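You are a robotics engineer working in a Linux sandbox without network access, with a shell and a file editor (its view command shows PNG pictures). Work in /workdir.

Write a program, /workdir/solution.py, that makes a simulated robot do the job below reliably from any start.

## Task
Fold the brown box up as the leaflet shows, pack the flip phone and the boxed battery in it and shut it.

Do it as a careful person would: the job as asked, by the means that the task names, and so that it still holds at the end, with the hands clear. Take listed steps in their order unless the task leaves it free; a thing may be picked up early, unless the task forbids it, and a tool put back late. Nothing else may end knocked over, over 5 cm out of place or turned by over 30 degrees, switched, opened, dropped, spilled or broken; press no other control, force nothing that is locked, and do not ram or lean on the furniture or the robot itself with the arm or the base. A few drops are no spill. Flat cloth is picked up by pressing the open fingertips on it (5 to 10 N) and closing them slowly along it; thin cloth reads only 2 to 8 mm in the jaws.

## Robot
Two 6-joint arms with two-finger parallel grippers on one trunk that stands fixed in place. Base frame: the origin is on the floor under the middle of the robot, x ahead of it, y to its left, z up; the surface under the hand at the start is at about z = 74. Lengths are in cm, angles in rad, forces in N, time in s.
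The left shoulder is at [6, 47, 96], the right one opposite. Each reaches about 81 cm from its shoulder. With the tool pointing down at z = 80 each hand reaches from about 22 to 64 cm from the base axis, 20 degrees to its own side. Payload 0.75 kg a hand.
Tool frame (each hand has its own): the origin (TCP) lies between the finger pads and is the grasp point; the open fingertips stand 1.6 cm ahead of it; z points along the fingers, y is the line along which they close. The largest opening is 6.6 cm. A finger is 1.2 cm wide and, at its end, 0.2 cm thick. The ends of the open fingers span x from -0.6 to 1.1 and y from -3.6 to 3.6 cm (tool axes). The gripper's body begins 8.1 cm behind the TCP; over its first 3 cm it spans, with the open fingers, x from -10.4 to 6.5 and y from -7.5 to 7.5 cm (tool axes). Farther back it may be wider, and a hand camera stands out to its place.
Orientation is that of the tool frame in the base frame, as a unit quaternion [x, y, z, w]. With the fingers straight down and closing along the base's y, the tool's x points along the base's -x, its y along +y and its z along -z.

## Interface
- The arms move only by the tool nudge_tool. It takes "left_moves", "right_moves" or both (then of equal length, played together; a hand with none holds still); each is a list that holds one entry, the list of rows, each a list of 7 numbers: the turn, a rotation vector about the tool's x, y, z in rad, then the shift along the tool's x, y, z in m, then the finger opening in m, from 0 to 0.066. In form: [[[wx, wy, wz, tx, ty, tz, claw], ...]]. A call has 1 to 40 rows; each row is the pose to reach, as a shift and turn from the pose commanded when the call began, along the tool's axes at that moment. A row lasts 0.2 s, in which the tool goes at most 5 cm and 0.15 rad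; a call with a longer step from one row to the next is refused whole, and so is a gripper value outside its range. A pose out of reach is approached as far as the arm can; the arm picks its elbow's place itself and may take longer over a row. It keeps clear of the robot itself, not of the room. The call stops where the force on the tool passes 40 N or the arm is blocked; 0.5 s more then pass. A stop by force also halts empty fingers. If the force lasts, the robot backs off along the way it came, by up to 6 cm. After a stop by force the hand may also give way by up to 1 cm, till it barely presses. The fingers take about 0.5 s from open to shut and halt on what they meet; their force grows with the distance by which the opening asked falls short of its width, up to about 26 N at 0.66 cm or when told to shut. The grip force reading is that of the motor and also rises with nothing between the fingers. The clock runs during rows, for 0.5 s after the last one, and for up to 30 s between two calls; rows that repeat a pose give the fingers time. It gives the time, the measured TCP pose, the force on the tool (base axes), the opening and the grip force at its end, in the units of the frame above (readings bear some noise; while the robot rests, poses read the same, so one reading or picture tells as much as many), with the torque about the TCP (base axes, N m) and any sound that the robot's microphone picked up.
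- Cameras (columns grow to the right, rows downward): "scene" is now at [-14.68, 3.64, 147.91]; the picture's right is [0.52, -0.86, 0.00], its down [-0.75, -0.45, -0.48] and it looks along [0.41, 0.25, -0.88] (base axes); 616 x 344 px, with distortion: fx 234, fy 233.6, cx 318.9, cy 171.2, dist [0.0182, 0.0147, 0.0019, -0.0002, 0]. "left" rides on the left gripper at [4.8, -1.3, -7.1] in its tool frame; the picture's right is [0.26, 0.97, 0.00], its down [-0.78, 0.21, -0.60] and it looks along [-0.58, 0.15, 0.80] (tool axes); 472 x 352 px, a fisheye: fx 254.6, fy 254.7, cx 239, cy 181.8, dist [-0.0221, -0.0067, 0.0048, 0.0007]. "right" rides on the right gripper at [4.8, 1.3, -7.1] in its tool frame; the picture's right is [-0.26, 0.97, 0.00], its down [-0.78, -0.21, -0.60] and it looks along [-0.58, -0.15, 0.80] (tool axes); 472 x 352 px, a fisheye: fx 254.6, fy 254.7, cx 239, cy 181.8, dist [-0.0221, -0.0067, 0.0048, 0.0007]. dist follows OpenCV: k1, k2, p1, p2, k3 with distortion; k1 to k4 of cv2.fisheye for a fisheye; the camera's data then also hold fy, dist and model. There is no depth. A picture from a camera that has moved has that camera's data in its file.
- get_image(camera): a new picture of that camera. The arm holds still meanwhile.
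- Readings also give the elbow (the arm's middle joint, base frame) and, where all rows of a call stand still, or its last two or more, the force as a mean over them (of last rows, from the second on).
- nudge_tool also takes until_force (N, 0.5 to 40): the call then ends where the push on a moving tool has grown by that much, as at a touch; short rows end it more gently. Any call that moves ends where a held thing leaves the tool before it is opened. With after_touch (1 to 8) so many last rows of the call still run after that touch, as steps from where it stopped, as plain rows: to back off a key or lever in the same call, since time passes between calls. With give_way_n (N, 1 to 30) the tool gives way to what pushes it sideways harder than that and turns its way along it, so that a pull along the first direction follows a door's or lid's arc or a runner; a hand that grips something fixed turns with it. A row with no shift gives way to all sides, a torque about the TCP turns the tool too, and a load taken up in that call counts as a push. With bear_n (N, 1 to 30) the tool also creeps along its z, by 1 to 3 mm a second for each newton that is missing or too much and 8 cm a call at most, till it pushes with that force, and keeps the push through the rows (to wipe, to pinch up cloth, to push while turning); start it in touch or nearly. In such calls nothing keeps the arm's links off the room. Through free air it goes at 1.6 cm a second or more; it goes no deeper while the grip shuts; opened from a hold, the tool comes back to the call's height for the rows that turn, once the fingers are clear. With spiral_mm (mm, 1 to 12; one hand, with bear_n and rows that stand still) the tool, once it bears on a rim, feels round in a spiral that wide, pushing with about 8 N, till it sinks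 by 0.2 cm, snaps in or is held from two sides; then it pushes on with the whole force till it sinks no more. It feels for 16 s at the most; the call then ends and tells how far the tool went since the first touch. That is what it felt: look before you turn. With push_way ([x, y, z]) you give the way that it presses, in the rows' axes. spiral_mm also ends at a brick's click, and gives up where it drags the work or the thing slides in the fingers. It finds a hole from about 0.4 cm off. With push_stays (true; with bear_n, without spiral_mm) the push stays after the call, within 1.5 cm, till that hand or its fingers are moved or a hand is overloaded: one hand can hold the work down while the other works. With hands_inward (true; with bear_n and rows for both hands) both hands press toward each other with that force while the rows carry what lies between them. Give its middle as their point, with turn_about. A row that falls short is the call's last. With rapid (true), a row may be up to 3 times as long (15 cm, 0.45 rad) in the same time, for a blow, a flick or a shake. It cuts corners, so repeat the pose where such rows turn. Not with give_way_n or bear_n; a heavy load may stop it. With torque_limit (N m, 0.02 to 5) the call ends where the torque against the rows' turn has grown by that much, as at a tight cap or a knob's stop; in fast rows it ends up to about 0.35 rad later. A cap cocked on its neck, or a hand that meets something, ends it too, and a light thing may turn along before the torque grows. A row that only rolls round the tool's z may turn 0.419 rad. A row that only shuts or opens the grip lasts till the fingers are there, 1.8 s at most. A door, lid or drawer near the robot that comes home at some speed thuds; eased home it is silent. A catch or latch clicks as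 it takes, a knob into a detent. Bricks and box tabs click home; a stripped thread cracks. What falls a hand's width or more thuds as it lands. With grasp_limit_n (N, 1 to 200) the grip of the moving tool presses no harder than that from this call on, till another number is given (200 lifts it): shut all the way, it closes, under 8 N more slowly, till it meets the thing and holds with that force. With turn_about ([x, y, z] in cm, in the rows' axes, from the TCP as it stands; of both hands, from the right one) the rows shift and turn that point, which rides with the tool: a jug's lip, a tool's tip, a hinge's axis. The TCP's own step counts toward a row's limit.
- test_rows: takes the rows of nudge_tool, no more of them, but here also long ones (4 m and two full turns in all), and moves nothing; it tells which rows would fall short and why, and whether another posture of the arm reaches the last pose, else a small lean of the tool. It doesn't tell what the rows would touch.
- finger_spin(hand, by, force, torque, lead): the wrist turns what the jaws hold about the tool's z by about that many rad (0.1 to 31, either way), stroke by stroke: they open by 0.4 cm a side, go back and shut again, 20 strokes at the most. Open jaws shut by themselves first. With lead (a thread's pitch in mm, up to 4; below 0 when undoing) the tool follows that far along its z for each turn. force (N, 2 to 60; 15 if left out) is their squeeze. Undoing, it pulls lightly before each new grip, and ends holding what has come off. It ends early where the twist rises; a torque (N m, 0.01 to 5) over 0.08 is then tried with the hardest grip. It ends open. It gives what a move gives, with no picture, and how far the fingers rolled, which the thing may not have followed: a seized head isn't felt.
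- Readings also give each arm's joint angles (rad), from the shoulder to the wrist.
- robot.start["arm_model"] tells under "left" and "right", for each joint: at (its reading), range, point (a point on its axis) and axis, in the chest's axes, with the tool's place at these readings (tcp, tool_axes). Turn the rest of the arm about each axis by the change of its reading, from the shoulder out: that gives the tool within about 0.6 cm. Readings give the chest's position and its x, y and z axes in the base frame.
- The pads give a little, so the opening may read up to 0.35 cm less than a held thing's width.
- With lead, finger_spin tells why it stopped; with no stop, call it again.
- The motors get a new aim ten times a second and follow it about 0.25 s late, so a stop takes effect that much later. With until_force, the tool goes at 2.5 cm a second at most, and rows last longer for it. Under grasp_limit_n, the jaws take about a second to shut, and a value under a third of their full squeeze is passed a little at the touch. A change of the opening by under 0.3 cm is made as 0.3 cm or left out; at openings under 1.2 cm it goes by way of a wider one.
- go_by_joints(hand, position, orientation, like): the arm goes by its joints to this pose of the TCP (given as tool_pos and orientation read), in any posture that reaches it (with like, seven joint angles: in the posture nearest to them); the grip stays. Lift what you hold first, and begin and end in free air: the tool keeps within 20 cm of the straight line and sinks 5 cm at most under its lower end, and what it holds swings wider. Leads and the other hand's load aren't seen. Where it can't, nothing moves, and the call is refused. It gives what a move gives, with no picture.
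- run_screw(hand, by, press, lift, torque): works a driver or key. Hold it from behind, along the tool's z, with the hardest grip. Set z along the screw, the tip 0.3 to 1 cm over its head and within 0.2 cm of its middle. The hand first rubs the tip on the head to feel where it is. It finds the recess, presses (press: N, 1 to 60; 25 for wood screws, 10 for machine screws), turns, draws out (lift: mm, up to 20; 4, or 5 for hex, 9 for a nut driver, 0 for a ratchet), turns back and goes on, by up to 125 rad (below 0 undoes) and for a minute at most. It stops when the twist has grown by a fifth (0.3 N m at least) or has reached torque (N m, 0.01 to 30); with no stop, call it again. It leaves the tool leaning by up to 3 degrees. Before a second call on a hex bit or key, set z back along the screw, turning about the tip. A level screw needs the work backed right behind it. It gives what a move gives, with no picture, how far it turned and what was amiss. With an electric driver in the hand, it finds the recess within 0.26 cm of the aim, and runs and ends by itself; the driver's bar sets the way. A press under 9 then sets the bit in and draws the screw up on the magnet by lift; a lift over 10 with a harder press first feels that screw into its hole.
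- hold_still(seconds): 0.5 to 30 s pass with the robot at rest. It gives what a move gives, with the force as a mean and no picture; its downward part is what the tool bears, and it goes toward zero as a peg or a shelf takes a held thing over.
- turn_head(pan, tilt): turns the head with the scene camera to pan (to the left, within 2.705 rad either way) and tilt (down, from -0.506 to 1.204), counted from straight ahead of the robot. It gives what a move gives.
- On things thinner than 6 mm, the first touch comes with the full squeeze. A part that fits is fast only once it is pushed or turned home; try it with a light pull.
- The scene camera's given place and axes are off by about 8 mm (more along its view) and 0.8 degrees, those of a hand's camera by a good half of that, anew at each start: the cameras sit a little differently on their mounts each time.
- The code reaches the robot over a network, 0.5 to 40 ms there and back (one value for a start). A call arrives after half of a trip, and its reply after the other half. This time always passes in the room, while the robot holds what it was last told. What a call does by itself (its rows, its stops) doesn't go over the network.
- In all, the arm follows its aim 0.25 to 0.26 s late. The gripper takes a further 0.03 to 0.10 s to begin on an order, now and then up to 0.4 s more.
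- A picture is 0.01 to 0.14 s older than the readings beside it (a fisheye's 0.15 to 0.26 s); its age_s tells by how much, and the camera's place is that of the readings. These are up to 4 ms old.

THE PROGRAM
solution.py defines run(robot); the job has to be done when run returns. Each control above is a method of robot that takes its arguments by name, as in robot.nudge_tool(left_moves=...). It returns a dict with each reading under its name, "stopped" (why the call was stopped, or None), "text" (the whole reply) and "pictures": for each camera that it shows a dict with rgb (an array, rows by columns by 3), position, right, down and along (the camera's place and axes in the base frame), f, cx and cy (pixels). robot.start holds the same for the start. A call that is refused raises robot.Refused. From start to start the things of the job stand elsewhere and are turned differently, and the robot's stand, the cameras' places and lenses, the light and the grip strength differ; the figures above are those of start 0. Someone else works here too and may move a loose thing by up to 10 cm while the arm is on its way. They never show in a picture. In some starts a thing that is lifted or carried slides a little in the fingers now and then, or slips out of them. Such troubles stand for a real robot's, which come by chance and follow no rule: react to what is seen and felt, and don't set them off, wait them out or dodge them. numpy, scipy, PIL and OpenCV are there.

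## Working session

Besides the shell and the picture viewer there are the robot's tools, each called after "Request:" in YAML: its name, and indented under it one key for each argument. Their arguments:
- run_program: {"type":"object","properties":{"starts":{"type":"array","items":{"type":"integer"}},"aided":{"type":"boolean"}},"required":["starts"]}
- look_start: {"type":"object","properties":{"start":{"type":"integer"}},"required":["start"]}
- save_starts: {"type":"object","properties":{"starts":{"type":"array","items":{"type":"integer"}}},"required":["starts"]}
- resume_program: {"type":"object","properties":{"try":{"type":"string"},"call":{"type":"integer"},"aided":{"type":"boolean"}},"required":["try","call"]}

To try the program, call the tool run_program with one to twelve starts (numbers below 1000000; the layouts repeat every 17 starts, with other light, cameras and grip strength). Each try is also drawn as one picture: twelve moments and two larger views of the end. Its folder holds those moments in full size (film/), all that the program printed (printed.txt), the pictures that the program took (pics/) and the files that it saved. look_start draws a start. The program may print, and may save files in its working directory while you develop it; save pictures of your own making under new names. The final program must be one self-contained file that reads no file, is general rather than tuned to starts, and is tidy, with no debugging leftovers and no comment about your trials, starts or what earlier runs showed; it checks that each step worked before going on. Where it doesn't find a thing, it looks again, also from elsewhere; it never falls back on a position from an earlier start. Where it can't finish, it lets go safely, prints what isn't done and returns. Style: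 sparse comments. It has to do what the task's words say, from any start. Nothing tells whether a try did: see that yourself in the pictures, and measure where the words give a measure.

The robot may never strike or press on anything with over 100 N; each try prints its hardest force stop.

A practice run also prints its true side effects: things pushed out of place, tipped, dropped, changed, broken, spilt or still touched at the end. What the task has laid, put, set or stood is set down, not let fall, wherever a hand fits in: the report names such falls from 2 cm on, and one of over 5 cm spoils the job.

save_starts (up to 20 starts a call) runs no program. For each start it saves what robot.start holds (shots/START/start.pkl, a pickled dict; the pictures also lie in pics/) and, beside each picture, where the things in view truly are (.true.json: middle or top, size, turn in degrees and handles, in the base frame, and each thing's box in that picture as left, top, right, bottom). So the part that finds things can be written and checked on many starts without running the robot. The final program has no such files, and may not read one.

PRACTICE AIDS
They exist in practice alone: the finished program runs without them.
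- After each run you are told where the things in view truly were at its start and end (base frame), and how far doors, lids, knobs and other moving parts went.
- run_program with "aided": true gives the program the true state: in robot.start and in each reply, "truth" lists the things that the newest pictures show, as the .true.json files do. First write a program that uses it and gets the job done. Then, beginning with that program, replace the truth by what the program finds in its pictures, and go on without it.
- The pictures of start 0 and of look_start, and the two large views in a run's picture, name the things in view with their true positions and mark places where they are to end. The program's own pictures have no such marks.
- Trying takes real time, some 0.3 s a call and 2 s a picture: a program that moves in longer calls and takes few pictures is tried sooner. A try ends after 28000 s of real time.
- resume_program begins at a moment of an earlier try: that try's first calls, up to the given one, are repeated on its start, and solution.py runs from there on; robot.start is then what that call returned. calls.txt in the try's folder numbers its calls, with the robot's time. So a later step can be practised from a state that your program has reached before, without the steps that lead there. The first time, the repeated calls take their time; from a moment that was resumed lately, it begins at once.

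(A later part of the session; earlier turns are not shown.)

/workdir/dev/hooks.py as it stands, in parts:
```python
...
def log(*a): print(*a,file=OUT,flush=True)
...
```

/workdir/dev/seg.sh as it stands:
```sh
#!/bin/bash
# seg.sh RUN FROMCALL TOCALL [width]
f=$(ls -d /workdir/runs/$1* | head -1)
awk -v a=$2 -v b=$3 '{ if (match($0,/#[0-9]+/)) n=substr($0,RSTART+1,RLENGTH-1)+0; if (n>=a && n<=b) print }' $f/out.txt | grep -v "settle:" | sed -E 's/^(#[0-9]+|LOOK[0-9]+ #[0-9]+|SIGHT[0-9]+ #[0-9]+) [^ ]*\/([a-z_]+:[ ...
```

```bash
cd /workdir && dev/seg.sh 043_start2 124 283 | grep -E "bend:11(34|41|49|52|56|59)|carry_box|slide" | cut -c1-125
```

```text
#127 carry_box:1052 l [-0.1 9.2 7 ] e [-0.1 -0 0.1] g4.49 F [0 -2 2] 
#129 carry_box:1054 l [0.2 9.2 3.7] e [0.2 0 0 ] g4.49 F [0 -0 3] 
#130 carry_box:1055 l [0.1 9.4 3.7] e [0.1 0.2 -0.1] g0.17 F [-3 3 4] box[35 9.2 14 ]
#131 carry_box:1056 l [-1.7 13.9 4.1] e [0.2 0 0 ] g0.17 F [5 -5 -4] box[31.1 12.9 8 ] TILT1
#132 carry_box:1057 l [-1.7 14 3.7] e [0.1 0.1 -0 ] g3.47 F [1 1 2] 
#133 carry_box:1058 l [-1.8 13.8 8.2] e [0.1 -0.1 -0 ] g6.60 F [0 1 -5] 
LOOK19 #135 carry_box:1061 ok [0.98 0.83] dpose [0.3 0.2 1 ]
#143 bend:1134 l [1.4 -7.5 0.2] e [-0.1 -0.1 -0.1] g5.75 F [4 -11 14] rs=2
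#144 bend:1141 l [1.4 -7.1 -0.1] e [-0.1 0.6 -0.3] g4.28 F [4 -7 5] box[31.1 13.1 6 ]
#145 bend:1156 l [1.3 -7.6 6.4] e [-0.2 -0 -0.1] g6.60 F [0 2 -3] box[31.2 13.5 6 ]
LOOK21 #147 bend:1159 ok [0.93 0.8 ] dpose [0.2 0.2 0.7] rs=3(+1.1)
#150 bend:1134 l [1.3 -7.6 0.3] e [-0.2 -0.2 0 ] g5.68 F [4 -10 16] rs=4
#151 bend:1141 l [1.4 -7.2 -0 ] e [-0.1 0.6 -0.3] g4.08 F [3 -6 7] rs=8 box[31.2 14.1 5 ]
#152 bend:1156 l [1.3 -7.6 6.3] e [-0.2 0.2 -0.2] g6.60 F [-1 1 -4] box[31.3 14.5 5 ]
LOOK22 #154 bend:1159 ok [0.94 0.85] dpose [0.2 0.2 0.1] rs=8(+1.3)
#158 bend:1134 l [1.6 -7.3 0.3] e [0.1 0 0 ] g6.09 F [3 -4 16] 
#160 bend:1141 l [1.4 -6.7 -0 ] e [-0.1 0.6 -0.3] g4.01 F [2 -6 7] rs=24 box[31.3 16.5 2 ]
#161 bend:1156 l [1.2 -7.3 6.3] e [-0.3 0 -0.2] g6.60 F [-0 2 -5] rs=18 box[31.2 16.8 2 ]
LOOK23 #163 bend:1159 ok [0.95 0.84] dpose [0.3 0.2 0.3] rs=18(+0.2)
#167 carry_box:1052 l [-0.2 9.1 7 ] e [-0.2 -0.1 0.1] g5.41 F [2 -0 3] 
#170 carry_box:1054 l [-0 9.2 3.8] e [-0 -0 0] g4.52 F [2 -0 2] 
#171 carry_box:1055 l [-0.1 9.1 3.7] e [-0.1 -0.1 -0.1] g0.17 F [-1 0 3] 
#172 carry_box:1056 l [-0.9 5.2 4 ] e [0.1 0 -0 ] g0.17 F [-4 6 2] box[31.4 12.8 7 ] TILT1
#173 carry_box:1057 l [-0.9 5.2 3.7] e [0.1 -0 -0.1] g3.47 F [-3 3 3] 
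#174 carry_box:1058 l [-1 5.2 8.2] e [0 0 -0] g6.60 F [1 1 -6] 
LOOK25 #176 carry_box:1061 ok [0.97 0.85] dpose [0.3 0.2 0.7]
#184 bend:1134 l [1.3 -7.2 0.2] e [-0.2 0.1 -0.1] g5.81 F [4 -3 13] rs=20
#185 bend:1141 l [1.3 -6.9 -0.1] e [-0.2 0.4 -0.3] g3.71 F [2 -5 8] rs=59 box[31.5 14.6 4 ]
#186 bend:1156 l [1.5 -7.3 6.2] e [0 0.2 -0.3] g6.56 F [1 1 -4] rs=27 box[31.6 14.8 4 ]
LOOK27 #188 bend:1159 ok [0.95 0.84] dpose [0.2 0.3 0.1] rs=27(-0.1)
#193 bend:1134 l [1.4 -7.2 0.3] e [-0.1 -0.2 -0 ] g5.51 F [3 -3 15] 
#194 bend:1149 l [1.2 -8.3 1.2] e [-0.3 -0.8 0.9] g3.03 F [2 -8 20] rs=69 box[31.8 16.4 1 ]
#195 bend:1152 l [1.2 -8 1.8] e [-0.3 -0.6 1.5] g1.90 F [-11 10 28] rs=83
#197 bend:1156 l [1.6 -7.8 6.5] e [0.1 -0 0 ] g6.60 F [-0 1 -5] rs=46 box[32.2 16.4 1 ]
LOOK28 #199 bend:1159 ok [0.93 0.93] dpose [0.2 0.3 0.7] rs=46(-0.2) rfe=0(-1.5) rbe=0(-0.4)
#203 carry_box:1052 l [-0 9.2 7 ] e [-0 -0 0.1] g4.49 F [-1 0 2] 
#204 carry_box:1054 l [0.1 9.1 3.9] e [0.1 -0.1 0.2] g4.49 F [1 -1 3] 
#205 carry_box:1055 l [0 9.2 3.8] e [0 -0 0.1] g0.17 F [-1 0 6] 
#206 carry_box:1056 l [-1.9 5.4 4 ] e [0.1 -0.1 -0 ] g0.17 F [-5 6 2] box[31.3 12.6 7 ] TILT1
#207 carry_box:1057 l [-1.9 5.3 3.7] e [0.1 -0.1 0 ] g3.47 F [-3 3 2] 
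#208 carry_box:1058 l [-1.9 5.3 8.3] e [0.1 -0.2 0.1] g6.60 F [-0 1 -5] 
LOOK30 #210 carry_box:1061 ok [0.97 0.82] dpose [0.3 0.2 0.8]
#217 bend:1134 l [1.4 -6.1 0.2] e [-0.1 0.1 -0.1] g5.41 F [1 -1 16] rs=50 box[31.3 12.4 7 ]
#218 bend:1149 l [1.5 -6.5 0.2] e [-0 -0 -0.1] g1.80 F [2 -5 12] rs=129 box[31.3 12.7 7 ]
#219 bend:1152 l [1.4 -6.7 0.3] e [-0.1 -0.3 0 ] g1.39 F [-1 -1 10] rs=118 box[31.2 13.6 6 ]
#221 bend:1156 l [1.5 -6.6 6.2] e [0 0.2 -0.3] g6.60 F [-0 0 -4] rs=69 box[31.2 13.9 7 ]
LOOK32 #223 bend:1159 ok [0.94 0.82] dpose [0.3 0.2 -0.1] rs=69(-0.1) rfe=-1(+0.1) rbe=-1(-0.6)
#230 bend:1134 l [1.5 -4.6 0.2] e [0 0.2 -0.1] g5.41 F [2 0 15] rs=73 box[31.2 13.7 7 ]
#231 bend:1149 l [1.4 -4.7 0.1] e [-0.1 0.2 -0.2] g3.13 F [2 -6 7] rs=123 box[31.1 14.4 5 ]
#232 bend:1152 l [1.3 -4.9 0.2] e [-0.2 0 -0.1] g2.14 F [-3 2 7] rs=132 box[31.1 15.1 5 ]
#234 bend:1156 l [1.4 -4.8 6.2] e [-0.1 0.2 -0.3] g6.56 F [-1 2 -4] rs=77 box[31.2 15.4 5 ]
LOOK34 #236 bend:1159 ok [0.95 0.86] dpose [0.2 0.3 -0.2] rs=77(+0.0) rfe=-1(-0.2) rbe=-1(-0.9)
#241 bend:1134 l [1.6 -4.7 0.2] e [0.1 0.1 -0 ] g4.76 F [4 -5 10] rs=80 box[31.2 15.2 5 ]
#242 bend:1149 l [1.4 -4.8 0.2] e [-0.1 0.3 -0.1] g2.92 F [1 -3 14] rs=122 box[31 16.2 3 ]
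#243 bend:1152 l [1.3 -5.2 0.5] e [-0.2 -0.1 0.2] g1.84 F [-3 0 7] rs=138 rfe=-4 rbe=-4
#245 bend:1156 l [1.5 -5.4 6.8] e [0 -0 0.3] g6.56 F [-1 2 -5] rs=82 rfe=-1 rbe=-1 box[31.1 16.4 3 ]
LOOK35 #247 bend:1159 ok [0.92 0.9 ] dpose [0.3 0.2 0.1] rs=82(+0.1) rfe=-1(-0.6) rbe=-1(-1.1)
#251 carry_box:1052 l [-0.1 9.2 7.1] e [-0.1 -0 0.2] g4.45 F [1 -1 2] 
#253 carry_box:1054 l [0 9.3 3.7] e [0 0.1 -0 ] g4.45 F [1 -2 2] 
#254 carry_box:1055 l [-0.1 9.3 3.6] e [-0.1 0.1 -0.1] g0.17 F [-2 0 2] 
#255 carry_box:1056 l [-0.7 5.6 4 ] e [0.1 0.1 -0 ] g0.17 F [-4 5 2] box[31.3 12.8 7 ] TILT1
#256 carry_box:1057 l [-0.7 5.6 3.7] e [0.1 0 -0.1] g3.47 F [-5 4 2] 
#257 carry_box:1058 l [-0.8 5.5 8.2] e [0 0 -0.1] g6.60 F [0 2 -5] 
LOOK37 #259 carry_box:1061 ok [0.97 0.84] dpose [0.3 0.3 0.5]
#267 bend:1134 l [1.4 -4.7 0.2] e [-0.1 0.1 -0.1] g4.45 F [2 -5 11] rs=89 box[31.4 12.5 7 ]
#268 bend:1149 l [1.4 -4.7 0.2] e [-0.1 0.3 -0.1] g3.03 F [4 -6 8] rs=129 box[31.3 13.1 6 ]
#269 bend:1152 l [1.4 -5.3 0.7] e [-0.1 -0.3 0.4] g1.70 F [-3 2 16] rs=140 rfe=-7 rbe=-7 box[31.3 13.4 6 ]
#271 bend:1156 l [1.5 -5.2 6.2] e [-0 0.2 -0.3] g6.60 F [0 1 -5] rs=86 rfe=-3 rbe=-4
LOOK39 #273 bend:1159 ok [0.94 0.8 ] dpose [0.2 0.2 0.5] rs=86(-0.6) rfe=-3(-0.0) rbe=-4(+0.1)
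#277 bend:1134 l [1.5 -4.9 0.3] e [0 -0 -0] g4.39 F [4 -7 9] rs=91
#278 bend:1149 l [1.6 -4.9 0.2] e [0.1 0.2 -0.1] g3.03 F [3 -6 8] rs=124 box[31.2 14 5 ]
#279 bend:1152 l [1.4 -5.5 0.7] e [-0.1 -0.4 0.4] g1.50 F [-3 0 15] rs=141 rfe=-10 rbe=-10 box[31.2 14.3 5 ]
#281 bend:1156 l [1.6 -5.5 6.4] e [0.1 0.1 -0.1] g6.60 F [-0 1 -5] rs=86 rfe=-3 rbe=-3 box[31.4 14.4 5 ]
LOOK40 #283 bend:1159 ok [0.95 0.84] dpose [0.2 0.3 -0 ] rs=86(-0.2) rfe=-3(-0.5) rbe=-3(-0.7)
```

```bash
cd /workdir && dev/seg.sh 043_start2 470 700 | grep -E "bend:11(32|34|41|52|59)|MARK fold" | cut -c1-112 | sed -E 's/ok \[[^]]*\] dpose \[[^]]*\]//'
```

```text
#489 bend:1132 l [16.4 -6.2 0.2] e [0.2 0 -0.1] g6.60 F [2 -2 16] 
#490 bend:1134 l [16.5 -6.3 0.2] e [0.3 -0.2 -0.1] g5.51 F [14 -6 9] 
#491 bend:1141 l [16.5 -6 -0 ] e [0.3 0.6 -0.3] g3.94 F [8 -4 6] rlW=3
LOOK69 #494 bend:1159  rfe=90(+3.2) rlW=3(+1.0)
#496 bend:1132 l [16.2 -5.9 0.2] e [-0 0.3 -0.1] g6.60 F [-9 7 18] 
#497 bend:1134 l [16.2 -6.2 0.2] e [0 -0.1 -0.1] g5.64 F [10 -5 12] rlW=6
#498 bend:1141 l [16.4 -5.9 -0 ] e [0.2 0.6 -0.3] g3.91 F [6 -4 7] rlW=42 box[36.9 2.5 77 ]
LOOK70 #501 bend:1159  rlW=23(+3.0)
#505 bend:1132 l [16.2 -5.7 0.3] e [0 0.1 -0 ] g6.60 F [0 -1 15] 
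#506 bend:1134 l [16.2 -5.9 0.3] e [0 0 -0] g5.68 F [5 -4 10] rlW=26
#507 bend:1141 l [16.3 -5 -0 ] e [0.1 1.1 -0.3] g2.38 F [5 -0 5] rlW=86 box[35.4 2.1 83 ]
LOOK71 #510 bend:1159  rlW=45(+1.6)
#529 bend:1132 l [16.1 -5.2 0.2] e [-0.1 0.1 -0.1] g6.60 F [4 -4 17] 
#530 bend:1134 l [16.1 -5.2 0.2] e [-0.1 0 -0.1] g5.37 F [6 -4 13] rlW=53 box[38.3 2.8 74 ]
#532 bend:1152 l [16.1 -5.1 0.1] e [-0.1 0.4 -0.1] g1.09 F [-5 4 15] rlW=147 box[37.5 2.6 78 ]
LOOK75 #536 bend:1159  rfe=90(+5.0) rlW=87(+0.3)
#540 bend:1132 l [16.2 -5.2 0.2] e [0 -0 -0.1] g6.56 F [-4 2 12] 
#541 bend:1134 l [16.4 -5.1 0.2] e [0.2 0.1 -0 ] g3.23 F [4 -1 7] rlW=94
#543 bend:1152 l [16.4 -5.2 0.3] e [0.2 0.3 0 ] g1.05 F [-2 3 14] rlW=143 box[36.6 2.4 81 ]
LOOK76 #547 bend:1159  rfe=90(+5.1) rlW=87(+0.6)
#551 bend:1132 l [16.1 -5.2 0.2] e [-0.1 0.1 -0.1] g6.60 F [4 -3 14] 
#552 bend:1134 l [16.3 -5.2 0.2] e [0.1 0.1 -0.1] g3.71 F [4 -2 8] rlW=90
#554 bend:1152 l [16.3 -5.1 0.6] e [0.1 0.1 0.3] g1.22 F [-4 5 17] rlW=150 box[35.9 2.2 83 ]
LOOK77 #558 bend:1159  rfe=90(+5.2) rlW=88(+0.7)
MARK fold_llW.0 558 t=848
#578 bend:1132 l [16.1 6.2 0.2] e [-0.1 0.1 -0.1] g6.60 F [5 -4 11] 
#579 bend:1134 l [16.1 6.6 0.1] e [-0.1 0.4 -0.2] g5.61 F [-9 4 16] box[37.8 3 74 ]
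#580 bend:1141 l [16.1 6.4 -0.1] e [-0.1 -0.4 -0.4] g3.77 F [-7 2 16] 
LOOK81 #583 bend:1159  llW=1(+3.1)
#585 bend:1132 l [16.3 6.3 0.2] e [0.1 0.2 -0.1] g6.60 F [3 -1 13] 
#586 bend:1134 l [16.3 6.6 0.1] e [0.1 0.5 -0.2] g5.64 F [-10 5 20] llW=2 box[37.6 3.3 74 ]
#587 bend:1141 l [16.2 6.4 -0.2] e [0 -0.5 -0.5] g3.47 F [-7 2 16] 
LOOK82 #590 bend:1159  llW=2(+4.4)
#593 bend:1132 l [16.2 6.1 0.2] e [0 -0.1 -0.1] g6.46 F [8 -6 14] 
#594 bend:1134 l [16.2 6.7 0.1] e [0 0.5 -0.2] g5.58 F [-14 6 22] box[37.4 3.4 75 ]
#595 bend:1141 l [16.1 7 0.2] e [-0.1 0.1 -0.1] g4.73 F [-10 4 25] llW=55
LOOK83 #598 bend:1159  llW=25(+4.9)
#601 bend:1132 l [16.3 5.9 0.1] e [0.1 0.1 -0.2] g6.60 F [2 -1 13] 
#602 bend:1134 l [16.3 6.1 0.1] e [0.1 0.3 -0.2] g5.58 F [-7 5 20] llW=28 box[37.3 3.7 75 ]
#604 bend:1152 l [16.2 6.6 0.3] e [-0 0.3 0.1] g0.85 F [-2 -1 20] llW=147 box[37.6 3.7 75 ]
LOOK84 #608 bend:1159  llW=85(-0.7)
#611 bend:1132 l [16.3 5.5 0.1] e [0.1 0.3 -0.2] g6.60 F [4 -2 15] 
#612 bend:1134 l [16.2 5.6 0.1] e [0 0.3 -0.2] g3.37 F [-2 3 14] box[37.6 3.9 76 ]
#614 bend:1152 l [16.1 5.8 0.2] e [-0.1 -0 -0.1] g1.09 F [-3 -0 14] llW=164
LOOK85 #618 bend:1159  llW=98(-0.8)
MARK fold_lf.0 618 t=943
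#623 bend:1132 l [17.9 0.1 0.2] e [0.1 0.1 -0.1] g6.60 F [1 -4 16] 
#624 bend:1134 l [18.1 0.2 0.2] e [0.3 0.2 -0.1] g5.78 F [-2 8 19] box[37.8 4.3 76 ]
#625 bend:1141 l [17.6 0.2 -0.1] e [-0.6 0.2 -0.4] g3.77 F [-4 7 19] 
LOOK87 #628 bend:1159  lf=0(+0.1)
#630 bend:1132 l [17.8 0.3 0.2] e [-0 0.3 -0.1] g6.60 F [-4 -0 16] 
#631 bend:1134 l [18.1 0.3 0.2] e [0.3 0.3 -0.1] g5.75 F [-3 9 20] 
#632 bend:1141 l [17.6 0.3 -0.2] e [-0.6 0.3 -0.4] g3.60 F [-4 8 20] box[38 4.2 77 ]
LOOK88 #635 bend:1159  lf=0(+0.7)
#638 bend:1132 l [17.9 -0.1 0.2] e [0.1 -0.1 -0.1] g6.60 F [4 -5 13] 
#639 bend:1134 l [18.2 -0.1 0.2] e [0.5 -0.1 -0.1] g5.64 F [4 5 19] box[38.1 4.1 77 ]
#640 bend:1141 l [17.9 -0.1 -0.1] e [-0.5 -0.1 -0.4] g3.71 F [-2 7 17] 
LOOK89 #643 bend:1159  lf=0(+0.3)
#647 bend:1132 l [17.9 -0.1 0.2] e [0.1 -0.1 -0.1] g6.60 F [2 -3 15] 
#648 bend:1134 l [17.9 0 0.2] e [0.2 0 -0.1] g5.78 F [3 3 18] 
#649 bend:1141 l [17.6 0.1 -0.1] e [-0.4 0.1 -0.4] g3.94 F [-2 7 17] 
LOOK90 #652 bend:1159  lf=0(+0.5)
#654 bend:1132 l [17.8 0.1 0.2] e [-0 0.1 -0.1] g6.60 F [2 -4 16] 
#655 bend:1134 l [18.1 0.2 0.2] e [0.3 0.2 -0.1] g5.68 F [-2 7 18] 
#656 bend:1141 l [17.8 0.2 -0.1] e [-0.5 0.2 -0.4] g3.74 F [-4 7 19] 
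LOOK91 #659 bend:1159  lf=1(+0.6)
#663 bend:1132 l [18 -0.1 0.2] e [0.2 -0.1 -0.1] g6.56 F [7 -5 12] 
#664 bend:1134 l [18.3 -0 0.2] e [0.5 -0 -0.1] g5.64 F [-3 7 18] box[38 4 77]
#665 bend:1141 l [18 -0 -0.1] e [-0.4 -0 -0.4] g3.77 F [-3 7 17] 
LOOK92 #668 bend:1159  lf=0(+0.4)
#672 bend:1132 l [17.9 -0.2 0.2] e [0.1 -0.2 -0.1] g6.60 F [4 -3 15] 
#673 bend:1134 l [18.2 -0.1 0.2] e [0.4 -0.1 -0.1] g5.64 F [0 7 18] box[37.9 4.3 77 ]
#674 bend:1141 l [17.8 -0 -0.1] e [-0.6 -0 -0.4] g3.54 F [-0 6 16] 
LOOK93 #677 bend:1159  lf=0(+0.2)
#679 bend:1132 l [17.8 0.2 0.2] e [0 0.2 -0.1] g6.60 F [2 -4 17] 
#680 bend:1134 l [18 0.3 0.2] e [0.3 0.3 -0.1] g5.75 F [0 5 18] 
#681 bend:1141 l [17.7 0.3 -0.1] e [-0.5 0.3 -0.4] g3.77 F [-3 8 17] 
LOOK94 #684 bend:1159  lf=1(+0.4)
#688 bend:1132 l [18 0.2 0.2] e [0.2 0.2 -0.1] g6.53 F [-2 -2 16] 
#689 bend:1134 l [18.2 0.2 0.2] e [0.4 0.2 -0.1] g5.68 F [-3 8 20] box[38 4.4 78 ]
#690 bend:1141 l [17.8 0.2 -0.1] e [-0.6 0.2 -0.4] g3.60 F [-3 7 19] 
LOOK95 #693 bend:1159  lf=0(+0.2)
#697 bend:1132 l [17.9 0.2 0.2] e [0.2 0.2 -0.1] g6.60 F [0 0 16] 
#698 bend:1134 l [18.2 0.3 0.2] e [0.4 0.3 -0.1] g5.75 F [-3 8 18] box[38.2 4.4 78 ]
#699 bend:1141 l [17.7 0.2 -0.1] e [-0.6 0.2 -0.4] g3.50 F [-4 7 17] 
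```

```bash
cd /workdir
cat dev/x_pinch.py; dev/seg.sh 043_start4 590 684 | cut -c1-135
```

```text
def pinch_try(self,hand,name,first,squeeze,limit,more,top=9,press=15,back=2):
    crease,way,length=FLAPS[name]; sense=self.upright(hand,self.at(*crease),self.axes@(*way,0))[0]
    def jaws(s,z,lean,gap,asked=None,down=0,back=0):
        out=self.axes@(*way,0); R=turn(np.cross(out,UP),lean)@frame(-UP,sense*out)
        return aim(self.at(*crease,z)+out*s,R,gap if asked is None else np.clip(asked,0,OPEN),-UP*down-out*back,fingertip(-sense,gap))
    def felt():
        gap=hand.width(); return (hand.at(fingertip(-sense,gap))-self.at(*crease))@self.axes@(*way,0),gap
    def span(lean): return -s*cos(lean)+np.sqrt(max(length**2-(s*sin(lean))**2,0))
    s=length+.55-OPEN; edge=length
    self.approach(hand,lambda: jaws(s,6.5,0,OPEN))
    hand.path([jaws(s,1.2,first,OPEN)]); hand.settle()
    hand.path([jaws(s,CARD,first,OPEN),jaws(s,CARD,first,OPEN,down=press-3)],step=.6); self.disturb(.8); p0=ST['pose'].copy(); out=self.axes[:2,:2]@way
    G=lambda: 'g%.2f %2.0fN a%4.1f slid%5.2f'%(hand.width(),self.rig.reading[hand.side+'_gripper_force'],ST['ang'][name],(ST['pose']-p0)[:2]@out)
    g0=hand.width()
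    hand.path([jaws(s,CARD,first,edge-s,edge-s-squeeze,press,back)],hold=3,grasp_limit_n=200); s,gap=felt(); a=G()
    hand.path([jaws(s,CARD,f,span(f),span(f)-more,press) for f in np.r_[np.arange(first+1,3,1.),np.linspace(4,top,3)]],hold=1,grasp_limit_n=limit); b=G()
    log('RES',name[0],first,squeeze,limit,more,press,'| g0 %.2f s%.2f'%(g0,s),a,'|',b)
    hand.path([jaws(s,CARD,top/2,OPEN,down=8),jaws(s,CARD+.5,2,OPEN),jaws(s,6.5,0,OPEN)],touch=True,hold=2)
    self.look(hand)
def drag(self,station):
    self.slide_box(np.r_[station[:2],self.pose()[2]],1.5)
def experiment(s):
    for first in -2.7,-3.7,-1.7:
        for squeeze,limit,more in (.8,15,1.1),(.8,10,1.1),(.55,10,1.1),(.55,8,1.1),(.55,12,1.5):
            drag(s,SIDES_STATION); pinch_try(s,s.left,'right side',first,squeeze,limit,more)
SIGHT11 #590 find:1376 flip phone [39.5 41.7 74 ] 182 0.59 err [0.54 -0.63 0 ] 4
#591 travel:224 l [38.4 -2.1 8.1] e [-0.4 -0.1 -0.3] g6.58 F [-6 0 2] 
SIGHT12 #592 sight:1411 flip phone [39.7 41.9 74 ] 178 0.88 err [0.75 -0.42 0 ] 0
SIGHT13 #594 sight:1411 flip phone [39.7 41.9 74 ] 178 0.89 err [0.75 -0.42 0 ] 0
#595 take:1440 l [38.8 -2.1 2.6] e [-0.2 -0.1 -0.2] g6.58 F [1 -1 3] 
#597 take:1442 l [39.1 -1.9 0.3] e [0 0.1 -0 ] g6.58 F [2 -1 3] 
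#598 take:1443 l [39.1 -2.1 1.9] e [0.1 0.1 -0.1] g5.00 F [2 1 6] 
 ! #599 stopped in row 7 (left hand): the held thing left the tool; the commanded pose is now the measured one
#599 carry:1459 l [33.2 -1.5 3.8] e [0 0 0] g0.00 F [1 -0 0] 
TROUBLE #599 stopped in row 7 (left hand): the held thing left the tool; the commanded pose is now the measured one ['where:1743', 'pac
#600 withdraw:1635 l [33.5 -1.4 3.9] e [0.3 0.1 0.1] g1.19 F [-2 1 -3] 
#601 withdraw:1636 l [33.4 -1.6 12.4] e [0.2 -0.1 0.6] g1.19 F [-1 -1 -4] 
#602 travel:224 l [37.4 3.4 23.3] e [0.1 0.6 0.4] g6.61 F [6 -2 0] 
LOOK82 #603 recover:1658 ok [0.97] dpose [0.6 -0.3 -0.1] iw=89(-2.6)
MARK pack_things.1 603 t=907
MARK pack_b.1 603 t=907
MARK pack_f.1 603 t=907
SIGHT14 #604 find:1376 flip phone [39.3 39.3 74 ] 184 0.62 err [0.53 -0.67 0 ] 4
#605 travel:224 l [36.7 -2.2 8.5] e [0.2 -0.2 0.1] g6.61 F [-6 0 2] 
SIGHT15 #606 sight:1411 flip phone [39.5 39.5 74 ] 180 0.88 err [0.74 -0.46 0 ] 0
SIGHT16 #608 sight:1411 flip phone [39.5 39.5 74 ] 180 0.88 err [0.74 -0.46 0 ] 0
#609 take:1440 l [36.9 -1.9 3 ] e [0.2 -0 0.1] g6.61 F [1 -1 2] 
#612 take:1442 l [36.9 -1.8 0.3] e [0.2 0.1 -0 ] g6.61 F [2 2 2] 
#613 take:1443 l [36.8 -2 1.8] e [0.1 0.1 -0.1] g5.00 F [1 2 4] 
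#614 carry:1459 l [0.7 3.3 5.6] e [0.4 -0.1 -0.5] g5.00 F [-6 10 1] 
SIGHT17 #617 sight:1411 flip phone [35.2 3.3 79.4] 180 0.90 err [0.56 -0.3 -0.33] -1
LOOK83 #619 pack:1506 ok [0.99 0.97] dpose [0.6 -0.3 -0.1] iw=89(-2.5)
#620 pack:1510 l [0.1 3.4 5.8] e [-0.1 -0.3 0.1] g5.00 F [1 0 2] 
#621 pack:1511 l [0.3 3.5 1.6] e [0.1 -0.2 0.1] g5.00 F [2 -2 2] 
#624 set_down:1466 l [0 2.7 0.5] e [-0.2 0.1 0 ] g5.00 F [-6 8 3] 
#625 set_down:1468 l [0.1 2.7 0.6] e [-0.2 0.1 -0 ] g5.92 F [-4 3 -2] 
#626 set_down:1470 l [0.1 2.5 8.5] e [-0.1 0.2 -0.2] g5.92 F [0 0 -4] 
#627 set_down:1471 l [0.1 2.5 8.7] e [-0.2 0.1 0 ] g6.61 F [5 -6 -4] 
SIGHT18 #628 sight:1411 flip phone [35.6 2.8 74.3] 180 0.87 err [0.23 -0.34 -0.02] -2
LOOK84 #630 pack:1516 ok [1 0.97] dpose [0.6 -0.4 -0.2]
#631 travel:215 l [0.2 2.5 11.8] e [-0.1 0.2 -0.2] g6.61 F [0 0 -4] 
#632 travel:224 l [36.7 2.8 23.2] e [-0.6 0.1 0.4] g6.61 F [5 -3 2] 
MARK shut.0 632 t=940
#633 travel:224 r [-6.1 -0.3 7.6] e [0.1 -0 -0.2] g0.00 F [-5 -5 4] 
LOOK85 #635 approach:970 ok [1 0.97] dpose [0.6 -0.3 -0.2]
#636 hold_hem:1535 r [-5 -0.2 5.4] e [0.1 -0.2 -0.1] g0.00 F [1 1 2] 
#639 hold_hem:1537 r [-5.3 0.1 4.7] e [-0.1 0.1 0.1] g0.00 F [4 -1 21] 
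#640 travel:224 l [16.3 -8.4 8 ] e [0.3 -0.2 -0.1] g3.01 F [-7 4 2] 
#641 travel:226 l [16.2 -8.4 7.9] e [0.2 -0.2 -0.1] g3.01 F [-2 2 2] 
LOOK86 #643 approach:970 ok [0.99 0.96] dpose [0.7 -0.3 -0.4] rfe=90(+5.1)
#644 lift_lid:1552 l [16.3 -8.3 6.2] e [0.2 -0.1 0.1] g3.01 F [1 0 2] 
#647 lift_lid:1554 l [16.1 -8.2 3 ] e [0.1 -0.1 0.1] g3.01 F [1 1 3] 
#648 lift_lid:1555 l [16.1 -8.2 2.9] e [0.1 -0 0 ] g0.17 F [-0 1 4] 
#649 lift_lid:1557 l [9.7 -9 10.4] e [1.7 -0.8 -0.2] g0.32 F [-10 19 2] bw=52 rlW=96 l=-2 box[37.7 2.8 89 ]
#651 lift_lid:1559 l [13.5 -8.1 7 ] e [-0.1 0.1 -0.4] g2.97 F [8 -8 -4] bw=22 rlW=99 box[37.5 2.9 90 ]
#652 lift_lid:1560 l [13.4 -8.1 13.3] e [-0.1 0.1 -0.2] g2.97 F [0 -1 -5] 
LOOK87 #654 lift_lid:1562 ok [0.98 0.95] dpose [0.6 -0.2 -0.2] rfe=91(+3.8) bw=22(+0.7)
MARK swing_lid.0 654 t=967
#655 travel:224 l [24.2 -0.4 12.6] e [-0.2 -0.1 0.3] g0.00 F [6 -2 -4] 
#656 travel:226 l [23.1 -0.1 6.9] e [-0.1 -0.1 0.1] g0.00 F [2 -1 4] 
#657 swing_lid:1578 l [17.6 -0.4 2.6] e [0 -0.4 0.1] g0.00 F [-4 3 3] l=-0
#658 swing_lid:1581 l [0.7 0.1 8.3] e [-0.7 0.1 0.5] g6.61 F [-4 5 4] bw=91 l=52
#659 swing_lid:1586 r [-11.2 -0.5 12.8] e [-0 -0.1 0.1] g0.00 F [0 0 -5] 
#660 swing_lid:1587 l [1.3 0.1 6.8] e [0.2 0.1 -0.4] g6.61 F [-6 4 4] l=61
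LOOK88 #662 swing_lid:1591 ok [0.79 0.94] dpose [0.9 -0.2 -0.4] rfe=90(+5.2) l=61(+3.2)
MARK tuck_flap.0 662 t=984
#663 tuck_flap:1597 r [-7 0 8.6] e [0.1 0 0.4] g0.00 F [-6 -5 2] 
#666 tuck_flap:1599 r [-6.2 -0.2 7 ] e [-0.2 -0.2 -0.1] g0.00 F [-6 -6 4] lf=71
#667 tuck_flap:1602 r [-4.5 0.4 7.1] e [0.3 0.4 -0.3] g0.00 F [-4 -8 2] l=63 lf=98
#667 tuck_flap:1602 l [1 0.3 6.9] e [-0.1 0.3 -0.3] g6.58 F [-3 6 1] l=63 lf=98
#668 tuck_flap:1602 r [-3.1 0.9 6.6] e [0.9 0.9 -0.1] g0.00 F [-5 -12 4] bw=88 l=66 lf=134 box[37.2 2.9 90 ]
#668 tuck_flap:1602 l [0.4 0.7 7.1] e [-0.9 0.7 0 ] g6.58 F [0 8 -4] bw=88 l=66 lf=134 box[37.2 2.9 90 ]
#669 tuck_flap:1602 r [-3.4 1.1 5.5] e [0.9 1.1 -0.1] g0.00 F [2 -4 4] l=69 lf=129
#669 tuck_flap:1602 l [0.1 0.7 6.7] e [-1 0.7 0.1] g6.61 F [-6 12 4] l=69 lf=129
#670 tuck_flap:1602 r [-3.7 1.3 4.3] e [0.9 1.3 -0.1] g0.00 F [1 -5 5] bw=91 l=74 lf=124
#670 tuck_flap:1602 l [-0.1 0.8 6.1] e [-0.8 0.8 0.2] g6.37 F [-8 15 6] bw=91 l=74 lf=124
#671 tuck_flap:1605 r [-8.7 -0 7.1] e [-0.1 0.2 -0.5] g0.00 F [5 6 -5] bw=87 l=89 lf=89 box[37.2 2.3 91 ]
#671 tuck_flap:1605 l [0.8 0.7 4.9] e [0.3 0.7 -0.8] g6.33 F [0 -3 5] bw=87 l=89 lf=89 box[37.2 2.3 91 ]
#672 tuck_flap:1608 l [0.9 0.3 4.2] e [0.7 0.3 -0.4] g6.30 F [-8 9 14] rbe=92 bw=91 l=93 lf=87 box[37.6 2.7 91 ]
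#673 tuck_flap:1608 l [1 0.3 4.3] e [0.8 0.3 -0.3] g6.37 F [0 -2 24] rbe=90
#675 tuck_flap:1610 l [2.2 0.2 10 ] e [0.2 0.2 -0.6] g6.61 F [6 -6 -3] bw=87
LOOK89 #679 tuck_flap:1617 ok [0.99 1 0.95] dpose [0.8 -0.3 -0.6] l=93(-3.1)
#680 withdraw:1635 r [-8.8 0.4 7.3] e [-0.2 0.2 0.1] g1.19 F [7 7 -5] lbe=90
#681 withdraw:1636 r [-8.9 0.1 15.4] e [-0.3 -0.1 0.1] g1.19 F [-0 1 -5] 
#682 travel:224 r [-24.6 6.6 19.2] e [-0.3 0 0.3] g6.61 F [6 6 -1] 
#683 travel:215 l [6.4 -0.3 13.3] e [0.1 -0.1 0.3] g6.61 F [-0 -0 -3] 
#684 travel:224 l [37.6 3.6 23.2] e [-0.1 0.4 0.4] g6.61 F [6 -3 0] 
END t=1026 {'ls': 91, 'lfe': 90, 'lbe': 90, 'rfe': 90, 'rs': 90, 'llW': 94, 'rbe': 89, 'fw': 89, 'wt': 90, 'iw': 89, 'bw': 87, 'rlW': 9
```

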